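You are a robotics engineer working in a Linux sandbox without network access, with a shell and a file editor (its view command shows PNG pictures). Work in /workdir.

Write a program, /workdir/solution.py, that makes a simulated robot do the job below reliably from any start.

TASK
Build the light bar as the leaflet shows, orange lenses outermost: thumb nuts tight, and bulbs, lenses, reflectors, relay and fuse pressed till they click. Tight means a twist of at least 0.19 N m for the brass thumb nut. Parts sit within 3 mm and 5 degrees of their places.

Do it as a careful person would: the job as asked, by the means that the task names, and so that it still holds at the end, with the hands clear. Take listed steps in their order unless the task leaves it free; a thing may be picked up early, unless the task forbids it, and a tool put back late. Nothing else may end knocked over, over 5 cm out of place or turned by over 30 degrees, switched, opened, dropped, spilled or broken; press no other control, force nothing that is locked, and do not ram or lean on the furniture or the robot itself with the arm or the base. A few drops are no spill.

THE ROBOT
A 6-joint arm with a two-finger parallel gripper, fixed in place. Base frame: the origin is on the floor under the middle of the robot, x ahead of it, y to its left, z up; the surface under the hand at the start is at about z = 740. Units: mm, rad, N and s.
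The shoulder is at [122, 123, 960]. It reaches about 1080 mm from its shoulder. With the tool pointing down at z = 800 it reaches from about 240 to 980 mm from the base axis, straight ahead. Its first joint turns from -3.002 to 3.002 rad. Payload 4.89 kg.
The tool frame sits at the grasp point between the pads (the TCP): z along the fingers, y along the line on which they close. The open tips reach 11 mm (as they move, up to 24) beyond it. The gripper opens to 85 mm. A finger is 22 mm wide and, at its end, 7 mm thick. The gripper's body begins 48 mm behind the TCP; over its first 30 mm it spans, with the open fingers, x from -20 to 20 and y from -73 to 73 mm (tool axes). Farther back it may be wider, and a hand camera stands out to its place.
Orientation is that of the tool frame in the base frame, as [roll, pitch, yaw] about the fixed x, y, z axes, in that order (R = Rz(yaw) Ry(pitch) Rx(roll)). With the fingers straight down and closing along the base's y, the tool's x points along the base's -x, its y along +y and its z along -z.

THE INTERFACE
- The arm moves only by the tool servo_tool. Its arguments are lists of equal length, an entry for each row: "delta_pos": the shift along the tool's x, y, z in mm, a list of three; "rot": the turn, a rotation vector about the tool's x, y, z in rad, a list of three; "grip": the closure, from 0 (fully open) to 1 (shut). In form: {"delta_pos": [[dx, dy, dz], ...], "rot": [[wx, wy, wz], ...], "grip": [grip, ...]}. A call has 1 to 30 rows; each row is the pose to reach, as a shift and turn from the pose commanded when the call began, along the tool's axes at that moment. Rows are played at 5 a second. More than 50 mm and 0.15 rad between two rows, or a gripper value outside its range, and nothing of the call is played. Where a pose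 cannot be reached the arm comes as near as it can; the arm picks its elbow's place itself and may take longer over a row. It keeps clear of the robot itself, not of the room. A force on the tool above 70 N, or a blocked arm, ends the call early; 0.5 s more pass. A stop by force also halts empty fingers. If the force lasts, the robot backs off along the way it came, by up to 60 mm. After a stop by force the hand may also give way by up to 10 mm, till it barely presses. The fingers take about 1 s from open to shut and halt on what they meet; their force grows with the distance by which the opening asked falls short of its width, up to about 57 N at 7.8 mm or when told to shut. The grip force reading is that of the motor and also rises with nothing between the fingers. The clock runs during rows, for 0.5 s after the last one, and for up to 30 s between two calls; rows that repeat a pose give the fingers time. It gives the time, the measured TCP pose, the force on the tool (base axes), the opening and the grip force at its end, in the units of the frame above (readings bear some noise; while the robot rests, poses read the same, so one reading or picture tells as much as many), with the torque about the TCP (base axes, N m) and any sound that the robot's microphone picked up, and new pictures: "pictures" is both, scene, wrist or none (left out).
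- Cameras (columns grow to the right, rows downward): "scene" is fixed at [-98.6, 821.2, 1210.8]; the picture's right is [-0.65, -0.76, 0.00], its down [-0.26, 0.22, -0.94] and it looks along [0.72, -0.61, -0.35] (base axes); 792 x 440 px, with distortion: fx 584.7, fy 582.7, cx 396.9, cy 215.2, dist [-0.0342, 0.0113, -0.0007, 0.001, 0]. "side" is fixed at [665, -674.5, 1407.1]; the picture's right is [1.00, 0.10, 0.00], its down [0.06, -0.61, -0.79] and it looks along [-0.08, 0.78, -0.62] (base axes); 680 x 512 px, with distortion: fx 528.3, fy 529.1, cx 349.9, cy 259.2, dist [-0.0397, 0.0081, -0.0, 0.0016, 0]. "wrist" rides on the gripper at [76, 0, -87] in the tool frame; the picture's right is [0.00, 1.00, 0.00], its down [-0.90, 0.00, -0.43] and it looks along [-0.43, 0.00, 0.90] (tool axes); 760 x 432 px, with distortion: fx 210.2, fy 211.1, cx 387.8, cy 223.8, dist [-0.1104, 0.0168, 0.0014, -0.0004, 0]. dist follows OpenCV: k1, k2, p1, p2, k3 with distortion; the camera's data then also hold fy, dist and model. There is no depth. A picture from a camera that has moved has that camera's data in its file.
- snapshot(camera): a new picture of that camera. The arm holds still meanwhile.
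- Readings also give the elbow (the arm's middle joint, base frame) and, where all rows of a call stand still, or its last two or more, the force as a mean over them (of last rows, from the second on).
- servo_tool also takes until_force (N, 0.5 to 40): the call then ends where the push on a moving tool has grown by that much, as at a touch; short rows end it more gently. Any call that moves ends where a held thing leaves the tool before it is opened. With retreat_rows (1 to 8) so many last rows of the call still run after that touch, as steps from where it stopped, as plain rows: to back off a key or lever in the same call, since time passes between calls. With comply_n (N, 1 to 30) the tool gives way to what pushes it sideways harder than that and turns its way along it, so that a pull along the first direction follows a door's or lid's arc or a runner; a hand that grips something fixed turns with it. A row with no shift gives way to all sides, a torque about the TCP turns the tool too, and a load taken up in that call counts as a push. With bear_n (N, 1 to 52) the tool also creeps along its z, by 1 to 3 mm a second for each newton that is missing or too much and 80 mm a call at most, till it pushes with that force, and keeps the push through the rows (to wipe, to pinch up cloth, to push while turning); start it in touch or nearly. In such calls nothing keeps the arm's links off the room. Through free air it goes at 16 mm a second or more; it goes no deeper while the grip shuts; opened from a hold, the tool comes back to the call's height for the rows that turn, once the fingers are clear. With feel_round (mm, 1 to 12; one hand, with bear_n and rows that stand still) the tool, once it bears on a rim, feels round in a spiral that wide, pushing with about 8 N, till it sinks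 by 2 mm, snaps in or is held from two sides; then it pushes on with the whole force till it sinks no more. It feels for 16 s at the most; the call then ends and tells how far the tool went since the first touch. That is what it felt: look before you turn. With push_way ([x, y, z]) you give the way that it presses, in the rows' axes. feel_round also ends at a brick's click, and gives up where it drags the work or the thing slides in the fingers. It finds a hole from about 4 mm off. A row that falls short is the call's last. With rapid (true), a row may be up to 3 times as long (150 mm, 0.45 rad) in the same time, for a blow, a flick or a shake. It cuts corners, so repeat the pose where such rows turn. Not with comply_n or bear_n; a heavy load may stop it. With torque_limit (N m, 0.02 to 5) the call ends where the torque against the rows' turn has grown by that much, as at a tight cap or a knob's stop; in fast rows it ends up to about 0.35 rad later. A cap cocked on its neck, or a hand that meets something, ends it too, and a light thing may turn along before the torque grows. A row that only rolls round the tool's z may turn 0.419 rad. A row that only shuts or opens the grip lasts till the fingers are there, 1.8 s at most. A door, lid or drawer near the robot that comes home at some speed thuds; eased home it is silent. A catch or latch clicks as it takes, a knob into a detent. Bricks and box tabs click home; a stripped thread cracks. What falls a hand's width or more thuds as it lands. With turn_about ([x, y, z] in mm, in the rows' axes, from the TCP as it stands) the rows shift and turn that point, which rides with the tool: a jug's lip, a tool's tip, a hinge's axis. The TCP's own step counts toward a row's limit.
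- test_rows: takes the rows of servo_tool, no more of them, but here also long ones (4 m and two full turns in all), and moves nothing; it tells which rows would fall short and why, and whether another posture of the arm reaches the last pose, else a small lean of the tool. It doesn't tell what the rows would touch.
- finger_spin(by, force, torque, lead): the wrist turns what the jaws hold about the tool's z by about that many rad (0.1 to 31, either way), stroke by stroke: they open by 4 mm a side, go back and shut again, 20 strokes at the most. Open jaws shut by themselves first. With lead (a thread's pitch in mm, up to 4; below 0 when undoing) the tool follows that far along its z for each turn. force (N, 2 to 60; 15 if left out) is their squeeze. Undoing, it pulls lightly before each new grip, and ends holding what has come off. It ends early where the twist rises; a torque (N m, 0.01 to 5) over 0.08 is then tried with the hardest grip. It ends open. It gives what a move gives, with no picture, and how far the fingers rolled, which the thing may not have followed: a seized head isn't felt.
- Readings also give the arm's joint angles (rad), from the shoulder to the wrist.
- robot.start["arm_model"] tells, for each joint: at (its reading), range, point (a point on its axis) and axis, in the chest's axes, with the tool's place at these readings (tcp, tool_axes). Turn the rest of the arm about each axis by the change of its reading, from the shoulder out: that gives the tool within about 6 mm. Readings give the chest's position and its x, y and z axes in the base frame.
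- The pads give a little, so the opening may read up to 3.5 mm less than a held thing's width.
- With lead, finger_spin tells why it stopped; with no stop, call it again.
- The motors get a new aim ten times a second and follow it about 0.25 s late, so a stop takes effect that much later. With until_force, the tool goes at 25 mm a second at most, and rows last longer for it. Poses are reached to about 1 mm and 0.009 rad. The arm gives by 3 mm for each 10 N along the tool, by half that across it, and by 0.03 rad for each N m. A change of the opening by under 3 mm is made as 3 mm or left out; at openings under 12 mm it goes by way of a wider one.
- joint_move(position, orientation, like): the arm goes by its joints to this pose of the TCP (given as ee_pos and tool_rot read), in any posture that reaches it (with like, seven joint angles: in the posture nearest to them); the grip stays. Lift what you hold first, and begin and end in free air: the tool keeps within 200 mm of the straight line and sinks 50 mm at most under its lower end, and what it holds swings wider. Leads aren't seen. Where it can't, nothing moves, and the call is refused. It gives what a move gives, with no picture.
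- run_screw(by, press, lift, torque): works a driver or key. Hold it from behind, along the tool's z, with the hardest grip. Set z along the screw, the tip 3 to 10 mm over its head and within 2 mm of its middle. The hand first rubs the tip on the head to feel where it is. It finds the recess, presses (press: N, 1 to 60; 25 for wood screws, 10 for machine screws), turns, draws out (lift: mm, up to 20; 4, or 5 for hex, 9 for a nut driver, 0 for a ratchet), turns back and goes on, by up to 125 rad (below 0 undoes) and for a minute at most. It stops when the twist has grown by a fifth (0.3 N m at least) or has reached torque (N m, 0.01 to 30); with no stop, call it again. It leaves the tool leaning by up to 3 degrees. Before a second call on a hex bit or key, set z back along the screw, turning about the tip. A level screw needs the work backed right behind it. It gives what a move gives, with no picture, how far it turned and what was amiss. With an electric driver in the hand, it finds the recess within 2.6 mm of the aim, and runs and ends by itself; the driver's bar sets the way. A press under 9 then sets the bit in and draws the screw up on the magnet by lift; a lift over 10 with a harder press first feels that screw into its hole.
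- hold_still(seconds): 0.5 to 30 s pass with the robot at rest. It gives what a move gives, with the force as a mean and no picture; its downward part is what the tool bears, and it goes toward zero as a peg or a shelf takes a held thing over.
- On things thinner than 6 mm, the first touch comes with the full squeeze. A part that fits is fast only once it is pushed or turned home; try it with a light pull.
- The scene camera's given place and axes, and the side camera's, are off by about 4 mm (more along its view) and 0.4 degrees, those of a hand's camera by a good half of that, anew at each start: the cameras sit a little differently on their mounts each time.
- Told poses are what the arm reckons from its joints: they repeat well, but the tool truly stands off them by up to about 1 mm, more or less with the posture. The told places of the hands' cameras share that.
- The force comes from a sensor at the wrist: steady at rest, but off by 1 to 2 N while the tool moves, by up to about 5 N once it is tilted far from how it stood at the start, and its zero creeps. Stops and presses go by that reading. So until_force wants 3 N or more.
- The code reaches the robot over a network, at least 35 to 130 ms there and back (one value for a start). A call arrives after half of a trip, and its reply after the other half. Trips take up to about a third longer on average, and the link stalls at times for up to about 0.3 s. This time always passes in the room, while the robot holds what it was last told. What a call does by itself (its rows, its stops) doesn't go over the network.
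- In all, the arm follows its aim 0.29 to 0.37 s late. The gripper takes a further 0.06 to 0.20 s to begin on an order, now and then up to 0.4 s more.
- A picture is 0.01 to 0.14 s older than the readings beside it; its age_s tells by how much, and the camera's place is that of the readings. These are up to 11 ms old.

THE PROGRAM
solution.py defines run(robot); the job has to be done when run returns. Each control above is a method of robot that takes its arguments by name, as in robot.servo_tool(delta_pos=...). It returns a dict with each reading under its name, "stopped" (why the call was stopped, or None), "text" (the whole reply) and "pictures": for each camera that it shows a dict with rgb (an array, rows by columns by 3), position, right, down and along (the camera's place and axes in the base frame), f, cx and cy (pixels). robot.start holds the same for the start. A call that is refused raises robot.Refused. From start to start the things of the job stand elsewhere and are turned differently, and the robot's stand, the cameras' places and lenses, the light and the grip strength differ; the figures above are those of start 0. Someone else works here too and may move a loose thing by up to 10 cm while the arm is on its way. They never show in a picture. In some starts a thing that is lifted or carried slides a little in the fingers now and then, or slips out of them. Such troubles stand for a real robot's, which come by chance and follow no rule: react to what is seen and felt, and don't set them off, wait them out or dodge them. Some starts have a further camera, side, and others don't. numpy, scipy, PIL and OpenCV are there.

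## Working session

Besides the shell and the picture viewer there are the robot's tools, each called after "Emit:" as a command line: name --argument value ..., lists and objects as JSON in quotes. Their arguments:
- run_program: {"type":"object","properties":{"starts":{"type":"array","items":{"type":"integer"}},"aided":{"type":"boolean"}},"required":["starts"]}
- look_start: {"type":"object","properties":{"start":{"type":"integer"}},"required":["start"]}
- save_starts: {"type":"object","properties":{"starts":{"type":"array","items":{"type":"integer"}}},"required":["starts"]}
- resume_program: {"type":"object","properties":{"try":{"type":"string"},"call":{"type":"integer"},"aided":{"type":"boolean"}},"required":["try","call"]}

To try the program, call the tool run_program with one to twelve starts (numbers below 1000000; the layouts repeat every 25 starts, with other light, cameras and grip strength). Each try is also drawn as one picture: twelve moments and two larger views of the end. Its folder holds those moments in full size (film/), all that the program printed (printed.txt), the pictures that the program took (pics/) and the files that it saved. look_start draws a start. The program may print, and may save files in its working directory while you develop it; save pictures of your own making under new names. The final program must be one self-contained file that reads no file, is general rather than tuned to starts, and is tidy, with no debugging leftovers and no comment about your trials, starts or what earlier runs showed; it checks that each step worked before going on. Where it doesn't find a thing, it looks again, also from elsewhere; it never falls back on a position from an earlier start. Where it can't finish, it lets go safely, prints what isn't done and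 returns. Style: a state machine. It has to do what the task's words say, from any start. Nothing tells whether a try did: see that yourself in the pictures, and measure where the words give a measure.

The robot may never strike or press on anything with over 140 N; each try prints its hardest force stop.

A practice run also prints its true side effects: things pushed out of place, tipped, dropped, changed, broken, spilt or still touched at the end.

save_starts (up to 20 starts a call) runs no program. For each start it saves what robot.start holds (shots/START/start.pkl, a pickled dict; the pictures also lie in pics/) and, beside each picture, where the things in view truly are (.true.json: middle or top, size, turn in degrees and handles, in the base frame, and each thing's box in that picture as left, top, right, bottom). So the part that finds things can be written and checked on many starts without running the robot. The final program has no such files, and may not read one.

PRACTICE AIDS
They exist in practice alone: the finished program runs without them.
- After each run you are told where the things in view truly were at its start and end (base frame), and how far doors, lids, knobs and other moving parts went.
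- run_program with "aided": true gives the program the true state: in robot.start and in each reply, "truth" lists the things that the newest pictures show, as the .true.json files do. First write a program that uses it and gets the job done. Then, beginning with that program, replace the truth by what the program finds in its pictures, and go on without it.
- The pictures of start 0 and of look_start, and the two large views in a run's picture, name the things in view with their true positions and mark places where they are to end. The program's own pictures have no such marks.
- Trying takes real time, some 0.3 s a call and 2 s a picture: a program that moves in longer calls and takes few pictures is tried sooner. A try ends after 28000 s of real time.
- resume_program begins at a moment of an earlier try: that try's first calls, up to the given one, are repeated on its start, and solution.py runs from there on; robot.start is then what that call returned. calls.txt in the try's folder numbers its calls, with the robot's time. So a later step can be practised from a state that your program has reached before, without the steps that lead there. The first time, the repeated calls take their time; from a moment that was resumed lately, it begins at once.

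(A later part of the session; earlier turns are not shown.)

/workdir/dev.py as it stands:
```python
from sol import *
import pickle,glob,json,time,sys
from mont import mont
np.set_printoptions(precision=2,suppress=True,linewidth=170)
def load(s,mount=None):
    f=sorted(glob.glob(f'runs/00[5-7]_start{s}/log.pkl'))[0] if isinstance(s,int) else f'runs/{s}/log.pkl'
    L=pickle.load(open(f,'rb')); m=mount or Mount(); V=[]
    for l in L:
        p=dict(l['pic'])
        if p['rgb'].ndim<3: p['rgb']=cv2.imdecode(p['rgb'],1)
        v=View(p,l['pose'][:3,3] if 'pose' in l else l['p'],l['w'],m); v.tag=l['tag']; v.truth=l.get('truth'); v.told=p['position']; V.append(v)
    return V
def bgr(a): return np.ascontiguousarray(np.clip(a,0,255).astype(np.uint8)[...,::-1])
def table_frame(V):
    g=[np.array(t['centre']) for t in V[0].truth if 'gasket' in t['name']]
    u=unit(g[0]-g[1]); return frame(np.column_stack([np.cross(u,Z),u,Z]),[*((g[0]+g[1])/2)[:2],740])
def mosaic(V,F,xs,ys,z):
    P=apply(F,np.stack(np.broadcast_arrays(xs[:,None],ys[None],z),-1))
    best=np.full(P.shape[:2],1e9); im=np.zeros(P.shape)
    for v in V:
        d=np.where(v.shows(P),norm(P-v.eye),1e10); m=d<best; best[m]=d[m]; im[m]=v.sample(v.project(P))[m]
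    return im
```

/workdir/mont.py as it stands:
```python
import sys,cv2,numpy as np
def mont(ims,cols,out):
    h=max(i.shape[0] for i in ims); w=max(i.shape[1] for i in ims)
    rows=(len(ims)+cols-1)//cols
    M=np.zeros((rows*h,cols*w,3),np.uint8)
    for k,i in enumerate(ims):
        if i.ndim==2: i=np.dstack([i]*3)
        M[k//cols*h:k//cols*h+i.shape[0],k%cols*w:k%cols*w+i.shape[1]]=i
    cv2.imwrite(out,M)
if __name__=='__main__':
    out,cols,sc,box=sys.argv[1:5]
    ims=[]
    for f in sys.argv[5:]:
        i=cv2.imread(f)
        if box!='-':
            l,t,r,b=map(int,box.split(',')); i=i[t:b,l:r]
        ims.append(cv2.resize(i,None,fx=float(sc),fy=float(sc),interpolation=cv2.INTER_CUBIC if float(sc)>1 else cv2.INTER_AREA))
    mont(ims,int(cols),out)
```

Emit:
run_program --starts '[16,17,18,19,20,21,22,23,24]' --aided true

```text
start 16: the program ran to its end; ended at 62 s after 30 calls; force stops 0; side effects: none; picture: runs/007_start16/film.png
truly, at the start (base frame, mm): white light bar middle [713.0, 355.0, 760.0], turned -90.0 degrees; black gasket middle [825.0, 715.0, 759.0], turned -90.0 degrees; grey lamp back middle [740.0, 715.0, 757.0], turned -90.0 degrees; black gasket middle [825.0, 15.0, 759.0], turned -90.0 degrees; grey lamp back middle [740.0, 15.0, 757.0], turned -90.0 degrees; brass thumb nut middle [540.0, 832.0, 752.0], turned -180.0 degrees; led bulb middle [518.0, 745.0, 747.0], turned 165.0 degrees; brass thumb nut middle [589.0, 694.0, 758.0], turned 155.0 degrees; led bulb middle [572.0, 735.0, 756.0], turned 39.0 degrees; orange lens middle [621.0, 813.0, 763.0], turned 66.0 degrees; red lens middle [659.0, 715.0, 763.0], turned -90.0 degrees; round reflector middle [659.0, 642.0, 754.0], turned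 -90.0 degrees; blue relay middle [548.0, 645.0, 763.0], turned -157.0 degrees; brass thumb nut middle [590.0, 125.0, 750.0], turned -165.0 degrees; led bulb middle [525.0, 133.0, 747.0], turned 88.0 degrees; brass thumb nut middle [585.0, 48.0, 758.0], turned -103.0 degrees
truly, at the end (base frame, mm): white light bar middle [713.0, 355.0, 760.0], turned -90.0 degrees; black gasket middle [825.0, 715.0, 759.0], turned -90.0 degrees; grey lamp back middle [740.0, 715.0, 757.0], turned -90.0 degrees; black gasket middle [825.0, 15.0, 759.0], turned -90.0 degrees; grey lamp back middle [740.0, 15.0, 757.0], turned -90.0 degrees; brass thumb nut middle [540.0, 832.0, 752.0], turned -180.0 degrees; led bulb middle [518.0, 745.0, 747.0], turned 165.0 degrees; brass thumb nut middle [589.0, 694.0, 758.0], turned 155.0 degrees; led bulb middle [572.0, 735.0, 756.0], turned 39.0 degrees; orange lens middle [621.0, 813.0, 763.0], turned 66.0 degrees; red lens middle [659.0, 715.0, 763.0], turned -90.0 degrees; round reflector middle [659.0, 642.0, 754.0], turned -90.0 degrees; blue relay middle [548.0, 645.0, 763.0], turned -157.0 degrees; brass thumb nut middle [590.0, 125.0, 750.0], turned -165.0 degrees; led bulb middle [525.0, 133.0, 747.0], turned 88.0 degrees; brass thumb nut middle [585.0, 48.0, 758.0], turned -103.0 degrees

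start 17: the program ran to its end; ended at 61 s after 30 calls; force stops 0; side effects: none; picture: runs/007_start17/film.png
truly, at the start (base frame, mm): white light bar middle [717.0, 205.0, 760.0], turned -93.0 degrees; black gasket middle [825.0, 565.0, 759.0], turned -90.0 degrees; grey lamp back middle [740.0, 565.0, 756.0], turned -90.0 degrees; black gasket middle [825.0, -135.0, 759.0], turned -90.0 degrees; grey lamp back middle [740.0, -135.0, 756.0], turned -90.0 degrees; brass thumb nut middle [587.0, 619.0, 758.0], turned -156.0 degrees; led bulb middle [545.0, 582.0, 756.0], turned 90.0 degrees; brass thumb nut middle [593.0, 577.0, 758.0], turned -90.0 degrees; led bulb middle [517.0, 530.0, 747.0], turned 175.0 degrees; orange lens middle [659.0, 638.0, 763.0], turned -90.0 degrees; red lens middle [659.0, 565.0, 763.0], turned -90.0 degrees; round reflector middle [659.0, 492.0, 754.0], turned -90.0 degrees; blue relay middle [591.0, 466.0, 763.0], turned -87.0 degrees; brass thumb nut middle [598.0, -78.0, 758.0], turned -139.0 degrees; led bulb middle [607.0, -223.0, 756.0], turned 44.0 degrees; brass thumb nut middle [642.0, -77.0, 758.0], turned -3.0 degrees
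truly, at the end (base frame, mm): white light bar middle [717.0, 205.0, 760.0], turned -93.0 degrees; black gasket middle [825.0, 565.0, 759.0], turned -90.0 degrees; grey lamp back middle [740.0, 565.0, 756.0], turned -90.0 degrees; black gasket middle [825.0, -135.0, 759.0], turned -90.0 degrees; grey lamp back middle [740.0, -135.0, 756.0], turned -90.0 degrees; brass thumb nut middle [587.0, 619.0, 758.0], turned -156.0 degrees; led bulb middle [545.0, 582.0, 756.0], turned 90.0 degrees; brass thumb nut middle [593.0, 577.0, 758.0], turned -90.0 degrees; led bulb middle [517.0, 530.0, 747.0], turned 175.0 degrees; orange lens middle [659.0, 638.0, 763.0], turned -90.0 degrees; red lens middle [659.0, 565.0, 763.0], turned -90.0 degrees; round reflector middle [659.0, 492.0, 754.0], turned -90.0 degrees; blue relay middle [591.0, 466.0, 763.0], turned -87.0 degrees; brass thumb nut middle [598.0, -78.0, 758.0], turned -139.0 degrees; led bulb middle [607.0, -223.0, 756.0], turned 44.0 degrees; brass thumb nut middle [642.0, -77.0, 758.0], turned -3.0 degrees

start 18: the program ran to its end; ended at 66 s after 30 calls; force stops 0; side effects: none; picture: runs/007_start18/film.png
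truly, at the start (base frame, mm): white light bar middle [678.0, 273.0, 760.0], turned -95.0 degrees; black gasket middle [782.0, 619.0, 759.0], turned -92.0 degrees; grey lamp back middle [697.0, 622.0, 757.0], turned -92.0 degrees; black gasket middle [781.0, -79.0, 759.0], turned -86.0 degrees; grey lamp back middle [704.0, -118.0, 756.0], turned -80.0 degrees; brass thumb nut middle [549.0, 507.0, 749.0], turned 45.0 degrees; led bulb middle [470.0, 602.0, 747.0], turned -176.0 degrees; brass thumb nut middle [550.0, 640.0, 758.0], turned -92.0 degrees; led bulb middle [479.0, 699.0, 747.0], turned 175.0 degrees; orange lens middle [565.0, 701.0, 763.0], turned -80.0 degrees; red lens middle [619.0, 633.0, 763.0], turned 168.0 degrees; round reflector middle [613.0, 552.0, 754.0], turned -92.0 degrees; blue relay middle [504.0, 552.0, 763.0], turned -168.0 degrees; brass thumb nut middle [525.0, -71.0, 759.0], turned 159.0 degrees; led bulb middle [541.0, -120.0, 756.0], turned -54.0 degrees; brass thumb nut middle [516.0, -183.0, 758.0], turned -176.0 degrees
truly, at the end (base frame, mm): white light bar middle [678.0, 273.0, 760.0], turned -95.0 degrees; black gasket middle [782.0, 619.0, 759.0], turned -92.0 degrees; grey lamp back middle [697.0, 622.0, 757.0], turned -92.0 degrees; black gasket middle [781.0, -79.0, 759.0], turned -86.0 degrees; grey lamp back middle [704.0, -118.0, 756.0], turned -80.0 degrees; brass thumb nut middle [549.0, 507.0, 749.0], turned 45.0 degrees; led bulb middle [470.0, 602.0, 747.0], turned -176.0 degrees; brass thumb nut middle [550.0, 640.0, 758.0], turned -92.0 degrees; led bulb middle [479.0, 699.0, 747.0], turned 175.0 degrees; orange lens middle [565.0, 701.0, 763.0], turned -80.0 degrees; red lens middle [619.0, 633.0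, 763.0], turned 168.0 degrees; round reflector middle [613.0, 552.0, 754.0], turned -92.0 degrees; blue relay middle [504.0, 552.0, 763.0], turned -168.0 degrees; brass thumb nut middle [525.0, -71.0, 759.0], turned 159.0 degrees; led bulb middle [541.0, -120.0, 756.0], turned -54.0 degrees; brass thumb nut middle [516.0, -183.0, 758.0], turned -176.0 degrees

start 19: the program ran to its end; ended at 61 s after 30 calls; force stops 0; side effects: none; picture: runs/007_start19/film.png
truly, at the start (base frame, mm): white light bar middle [650.0, 205.0, 760.0], turned -90.0 degrees; black gasket middle [776.0, 559.0, 759.0], turned -91.0 degrees; grey lamp back middle [691.0, 561.0, 756.0], turned -91.0 degrees; black gasket middle [775.0, -135.0, 759.0], turned -90.0 degrees; grey lamp back middle [690.0, -135.0, 757.0], turned -90.0 degrees; brass thumb nut middle [548.0, 662.0, 758.0], turned 176.0 degrees; led bulb middle [487.0, 526.0, 756.0], turned 19.0 degrees; brass thumb nut middle [554.0, 549.0, 758.0], turned 55.0 degrees; led bulb middle [472.0, 644.0, 750.0], turned 152.0 degrees; orange lens middle [601.0, 648.0, 763.0], turned -79.0 degrees; red lens middle [610.0, 562.0, 763.0], turned -91.0 degrees; round reflector middle [582.0, 487.0, 754.0], turned 151.0 degrees; blue relay middle [482.0, 476.0, 763.0], turned -167.0 degrees; brass thumb nut middle [544.0, -110.0, 758.0], turned -139.0 degrees; led bulb middle [463.0, -72.0, 747.0], turned 179.0 degrees; brass thumb nut middle [553.0, -258.0, 749.0], turned -54.0 degrees
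truly, at the end (base frame, mm): white light bar middle [650.0, 205.0, 760.0], turned -90.0 degrees; black gasket middle [776.0, 559.0, 759.0], turned -91.0 degrees; grey lamp back middle [691.0, 561.0, 756.0], turned -91.0 degrees; black gasket middle [775.0, -135.0, 759.0], turned -90.0 degrees; grey lamp back middle [690.0, -135.0, 757.0], turned -90.0 degrees; brass thumb nut middle [548.0, 662.0, 758.0], turned 176.0 degrees; led bulb middle [487.0, 526.0, 756.0], turned 19.0 degrees; brass thumb nut middle [554.0, 549.0, 758.0], turned 55.0 degrees; led bulb middle [472.0, 644.0, 750.0], turned 152.0 degrees; orange lens middle [601.0, 648.0, 763.0], turned -79.0 degrees; red lens middle [610.0, 562.0, 763.0], turned -91.0 degrees; round reflector middle [582.0, 487.0, 754.0], turned 151.0 degrees; blue relay middle [482.0, 476.0, 763.0], turned -167.0 degrees; brass thumb nut middle [544.0, -110.0, 758.0], turned -139.0 degrees; led bulb middle [463.0, -72.0, 747.0], turned 179.0 degrees; brass thumb nut middle [553.0, -258.0, 749.0], turned -54.0 degrees

start 20: the program ran to its end; ended at 64 s after 30 calls; force stops 0; side effects: none; picture: runs/007_start20/film.png
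truly, at the start (base frame, mm): white light bar middle [477.0, 515.0, 760.0], turned -45.0 degrees; black gasket middle [325.0, 841.0, 759.0], turned -45.0 degrees; grey lamp back middle [265.0, 781.0, 757.0], turned -45.0 degrees; black gasket middle [817.0, 350.0, 759.0], turned -44.0 degrees; grey lamp back middle [758.0, 288.0, 756.0], turned -44.0 degrees; brass thumb nut middle [168.0, 847.0, 752.0], turned -136.0 degrees; led bulb middle [53.0, 702.0, 756.0], turned 119.0 degrees; brass thumb nut middle [164.0, 665.0, 758.0], turned -159.0 degrees; led bulb middle [192.0, 868.0, 747.0], turned 141.0 degrees; orange lens middle [123.0, 714.0, 763.0], turned -141.0 degrees; red lens middle [208.0, 724.0, 763.0], turned -45.0 degrees; round reflector middle [260.0, 672.0, 754.0], turned -45.0 degrees; blue relay middle [166.0, 584.0, 763.0], turned -154.0 degrees; brass thumb nut middle [603.0, 234.0, 758.0], turned -44.0 degrees; led bulb middle [549.0, 147.0, 747.0], turned 8.0 degrees; brass thumb nut middle [643.0, 164.0, 758.0], turned 139.0 degrees
truly, at the end (base frame, mm): white light bar middle [477.0, 515.0, 760.0], turned -45.0 degrees; black gasket middle [325.0, 841.0, 759.0], turned -45.0 degrees; grey lamp back middle [265.0, 781.0, 757.0], turned -45.0 degrees; black gasket middle [817.0, 350.0, 759.0], turned -44.0 degrees; grey lamp back middle [758.0, 288.0, 756.0], turned -44.0 degrees; brass thumb nut middle [168.0, 847.0, 752.0], turned -136.0 degrees; led bulb middle [53.0, 702.0, 756.0], turned 119.0 degrees; brass thumb nut middle [164.0, 665.0, 758.0], turned -159.0 degrees; led bulb middle [192.0, 868.0, 747.0], turned 141.0 degrees; orange lens middle [123.0, 714.0, 763.0], turned -141.0 degrees; red lens middle [208.0, 724.0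, 763.0], turned -45.0 degrees; round reflector middle [260.0, 672.0, 754.0], turned -45.0 degrees; blue relay middle [166.0, 584.0, 763.0], turned -154.0 degrees; brass thumb nut middle [603.0, 234.0, 758.0], turned -44.0 degrees; led bulb middle [549.0, 147.0, 747.0], turned 8.0 degrees; brass thumb nut middle [643.0, 164.0, 758.0], turned 139.0 degrees

start 21: the program ran to its end; ended at 61 s after 30 calls; force stops 0; side effects: none; picture: runs/007_start21/film.png
truly, at the start (base frame, mm): white light bar middle [685.0, 273.0, 760.0], turned -94.0 degrees; black gasket middle [782.0, 622.0, 759.0], turned -89.0 degrees; grey lamp back middle [697.0, 621.0, 757.0], turned -89.0 degrees; black gasket middle [775.0, -85.0, 759.0], turned -90.0 degrees; grey lamp back middle [690.0, -85.0, 757.0], turned -90.0 degrees; brass thumb nut middle [444.0, 700.0, 749.0], turned 34.0 degrees; led bulb middle [630.0, 664.0, 756.0], turned 152.0 degrees; brass thumb nut middle [555.0, 597.0, 758.0], turned -90.0 degrees; led bulb middle [526.0, 648.0, 756.0], turned 131.0 degrees; orange lens middle [609.0, 725.0, 763.0], turned 31.0 degrees; red lens middle [616.0, 620.0, 763.0], turned -89.0 degrees; round reflector middle [617.0, 547.0, 754.0], turned -89.0 degrees; blue relay middle [492.0, 546.0, 763.0], turned -179.0 degrees; brass thumb nut middle [600.0, -176.0, 758.0], turned -13.0 degrees; led bulb middle [547.0, 33.0, 747.0], turned 53.0 degrees; brass thumb nut middle [465.0, -136.0, 752.0], turned -89.0 degrees
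truly, at the end (base frame, mm): white light bar middle [685.0, 273.0, 760.0], turned -94.0 degrees; black gasket middle [782.0, 622.0, 759.0], turned -89.0 degrees; grey lamp back middle [697.0, 621.0, 757.0], turned -89.0 degrees; black gasket middle [775.0, -85.0, 759.0], turned -90.0 degrees; grey lamp back middle [690.0, -85.0, 757.0], turned -90.0 degrees; brass thumb nut middle [444.0, 700.0, 749.0], turned 34.0 degrees; led bulb middle [630.0, 664.0, 756.0], turned 152.0 degrees; brass thumb nut middle [555.0, 597.0, 758.0], turned -90.0 degrees; led bulb middle [526.0, 648.0, 756.0], turned 131.0 degrees; orange lens middle [609.0, 725.0, 763.0], turned 31.0 degrees; red lens middle [616.0, 620.0, 763.0], turned -89.0 degrees; round reflector middle [617.0, 547.0, 754.0], turned -89.0 degrees; blue relay middle [492.0, 546.0, 763.0], turned -179.0 degrees; brass thumb nut middle [600.0, -176.0, 758.0], turned -13.0 degrees; led bulb middle [547.0, 33.0, 747.0], turned 53.0 degrees; brass thumb nut middle [465.0, -136.0, 752.0], turned -89.0 degrees

start 22: the program ran to its end; ended at 60 s after 30 calls; force stops 0; side effects: none; picture: runs/007_start22/film.png
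truly, at the start (base frame, mm): white light bar middle [648.0, 277.0, 760.0], turned 91.0 degrees; black gasket middle [775.0, 615.0, 759.0], turned -90.0 degrees; grey lamp back middle [690.0, 615.0, 756.0], turned -90.0 degrees; black gasket middle [775.0, -85.0, 759.0], turned -90.0 degrees; grey lamp back middle [690.0, -85.0, 756.0], turned -90.0 degrees; brass thumb nut middle [689.0, 724.0, 750.0], turned 0.0 degrees; led bulb middle [787.0, 732.0, 747.0], turned 101.0 degrees; brass thumb nut middle [543.0, 627.0, 758.0], turned -90.0 degrees; led bulb middle [465.0, 601.0, 747.0], turned -137.0 degrees; orange lens middle [609.0, 688.0, 763.0], turned -90.0 degrees; red lens middle [593.0, 605.0, 763.0], turned -96.0 degrees; round reflector middle [609.0, 542.0, 754.0], turned -90.0 degrees; blue relay middle [479.0, 520.0, 763.0], turned -143.0 degrees; brass thumb nut middle [553.0, -72.0, 758.0], turned 68.0 degrees; led bulb middle [495.0, -132.0, 756.0], turned -160.0 degrees; brass thumb nut middle [496.0, -17.0, 758.0], turned 115.0 degrees
truly, at the end (base frame, mm): white light bar middle [648.0, 277.0, 760.0], turned 91.0 degrees; black gasket middle [775.0, 615.0, 759.0], turned -90.0 degrees; grey lamp back middle [690.0, 615.0, 756.0], turned -90.0 degrees; black gasket middle [775.0, -85.0, 759.0], turned -90.0 degrees; grey lamp back middle [690.0, -85.0, 756.0], turned -90.0 degrees; brass thumb nut middle [689.0, 724.0, 750.0], turned 0.0 degrees; led bulb middle [787.0, 732.0, 747.0], turned 101.0 degrees; brass thumb nut middle [543.0, 627.0, 758.0], turned -90.0 degrees; led bulb middle [465.0, 601.0, 747.0], turned -137.0 degrees; orange lens middle [609.0, 688.0, 763.0], turned -90.0 degrees; red lens middle [593.0, 605.0, 763.0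], turned -96.0 degrees; round reflector middle [609.0, 542.0, 754.0], turned -90.0 degrees; blue relay middle [479.0, 520.0, 763.0], turned -143.0 degrees; brass thumb nut middle [553.0, -72.0, 758.0], turned 68.0 degrees; led bulb middle [495.0, -132.0, 756.0], turned -160.0 degrees; brass thumb nut middle [496.0, -17.0, 758.0], turned 115.0 degrees

start 23: the program ran to its end; ended at 61 s after 30 calls; force stops 0; side effects: none; picture: runs/007_start23/film.png
truly, at the start (base frame, mm): white light bar middle [704.0, 305.0, 760.0], turned -92.0 degrees; black gasket middle [825.0, 665.0, 759.0], turned -90.0 degrees; grey lamp back middle [740.0, 665.0, 756.0], turned -90.0 degrees; black gasket middle [825.0, -35.0, 759.0], turned -90.0 degrees; grey lamp back middle [740.0, -35.0, 757.0], turned -90.0 degrees; brass thumb nut middle [593.0, 739.0, 758.0], turned -90.0 degrees; led bulb middle [551.0, 708.0, 763.0], turned -90.0 degrees; brass thumb nut middle [593.0, 677.0, 758.0], turned -90.0 degrees; led bulb middle [508.0, 795.0, 747.0], turned -52.0 degrees; orange lens middle [659.0, 738.0, 763.0], turned -90.0 degrees; red lens middle [659.0, 665.0, 763.0], turned -90.0 degrees; round reflector middle [659.0, 592.0, 754.0], turned -90.0 degrees; blue relay middle [552.0, 587.0, 763.0], turned 110.0 degrees; brass thumb nut middle [554.0, 44.0, 758.0], turned -7.0 degrees; led bulb middle [590.0, 51.0, 756.0], turned 166.0 degrees; brass thumb nut middle [806.0, -144.0, 750.0], turned 81.0 degrees
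truly, at the end (base frame, mm): white light bar middle [704.0, 305.0, 760.0], turned -92.0 degrees; black gasket middle [825.0, 665.0, 759.0], turned -90.0 degrees; grey lamp back middle [740.0, 665.0, 756.0], turned -90.0 degrees; black gasket middle [825.0, -35.0, 759.0], turned -90.0 degrees; grey lamp back middle [740.0, -35.0, 757.0], turned -90.0 degrees; brass thumb nut middle [593.0, 739.0, 758.0], turned -90.0 degrees; led bulb middle [551.0, 708.0, 763.0], turned -90.0 degrees; brass thumb nut middle [593.0, 677.0, 758.0], turned -90.0 degrees; led bulb middle [508.0, 795.0, 747.0], turned -52.0 degrees; orange lens middle [659.0, 738.0, 763.0], turned -90.0 degrees; red lens middle [659.0, 665.0, 763.0], turned -90.0 degrees; round reflector middle [659.0, 592.0, 754.0], turned -90.0 degrees; blue relay middle [552.0, 587.0, 763.0], turned 110.0 degrees; brass thumb nut middle [554.0, 44.0, 758.0], turned -7.0 degrees; led bulb middle [590.0, 51.0, 756.0], turned 166.0 degrees; brass thumb nut middle [806.0, -144.0, 750.0], turned 81.0 degrees

start 24: the program ran to its end; ended at 61 s after 30 calls; force stops 0; side effects: none; picture: runs/007_start24/film.png
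truly, at the start (base frame, mm): white light bar middle [684.0, 220.0, 760.0], turned -96.0 degrees; black gasket middle [775.0, 565.0, 759.0], turned -90.0 degrees; grey lamp back middle [690.0, 565.0, 756.0], turned -90.0 degrees; black gasket middle [775.0, -135.0, 759.0], turned -90.0 degrees; grey lamp back middle [690.0, -135.0, 757.0], turned -90.0 degrees; brass thumb nut middle [488.0, 467.0, 758.0], turned 117.0 degrees; led bulb middle [557.0, 608.0, 756.0], turned -169.0 degrees; brass thumb nut middle [543.0, 577.0, 758.0], turned -90.0 degrees; led bulb middle [495.0, 638.0, 756.0], turned -33.0 degrees; orange lens middle [609.0, 638.0, 763.0], turned -90.0 degrees; red lens middle [609.0, 565.0, 763.0], turned -90.0 degrees; round reflector middle [609.0, 492.0, 754.0], turned -90.0 degrees; blue relay middle [487.0, 571.0, 763.0], turned -164.0 degrees; brass thumb nut middle [525.0, -92.0, 758.0], turned -139.0 degrees; led bulb middle [536.0, -154.0, 756.0], turned 50.0 degrees; brass thumb nut middle [490.0, -191.0, 758.0], turned -106.0 degrees
truly, at the end (base frame, mm): white light bar middle [684.0, 220.0, 760.0], turned -96.0 degrees; black gasket middle [775.0, 565.0, 759.0], turned -90.0 degrees; grey lamp back middle [690.0, 565.0, 756.0], turned -90.0 degrees; black gasket middle [775.0, -135.0, 759.0], turned -90.0 degrees; grey lamp back middle [690.0, -135.0, 757.0], turned -90.0 degrees; brass thumb nut middle [488.0, 467.0, 758.0], turned 117.0 degrees; led bulb middle [557.0, 608.0, 756.0], turned -169.0 degrees; brass thumb nut middle [543.0, 577.0, 758.0], turned -90.0 degrees; led bulb middle [495.0, 638.0, 756.0], turned -33.0 degrees; orange lens middle [609.0, 638.0, 763.0], turned -90.0 degrees; red lens middle [609.0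, 565.0, 763.0], turned -90.0 degrees; round reflector middle [609.0, 492.0, 754.0], turned -90.0 degrees; blue relay middle [487.0, 571.0, 763.0], turned -164.0 degrees; brass thumb nut middle [525.0, -92.0, 758.0], turned -139.0 degrees; led bulb middle [536.0, -154.0, 756.0], turned 50.0 degrees; brass thumb nut middle [490.0, -191.0, 758.0], turned -106.0 degrees
```

```bash
cd /workdir; python3 -c "
from dev import *
ims=[]
for s in range(4,25):
    V=load(s); F=table_frame(V)
    ims.append(bgr(1.2*mosaic([v for v in V if v.tag=='survey'],F,np.arange(40,-350,-1.1),np.r_[np.arange(510,200,-1.1),np.arange(-200,-545,-1.1)],18)))
    cv2.putText(ims[-1],str(s),(270,30),0,0.8,(0,0,255),2)
mont(ims[:12],3,'v/a.png'); mont(ims[12:],3,'v/b.png')
"
```

```text
(no output)
```

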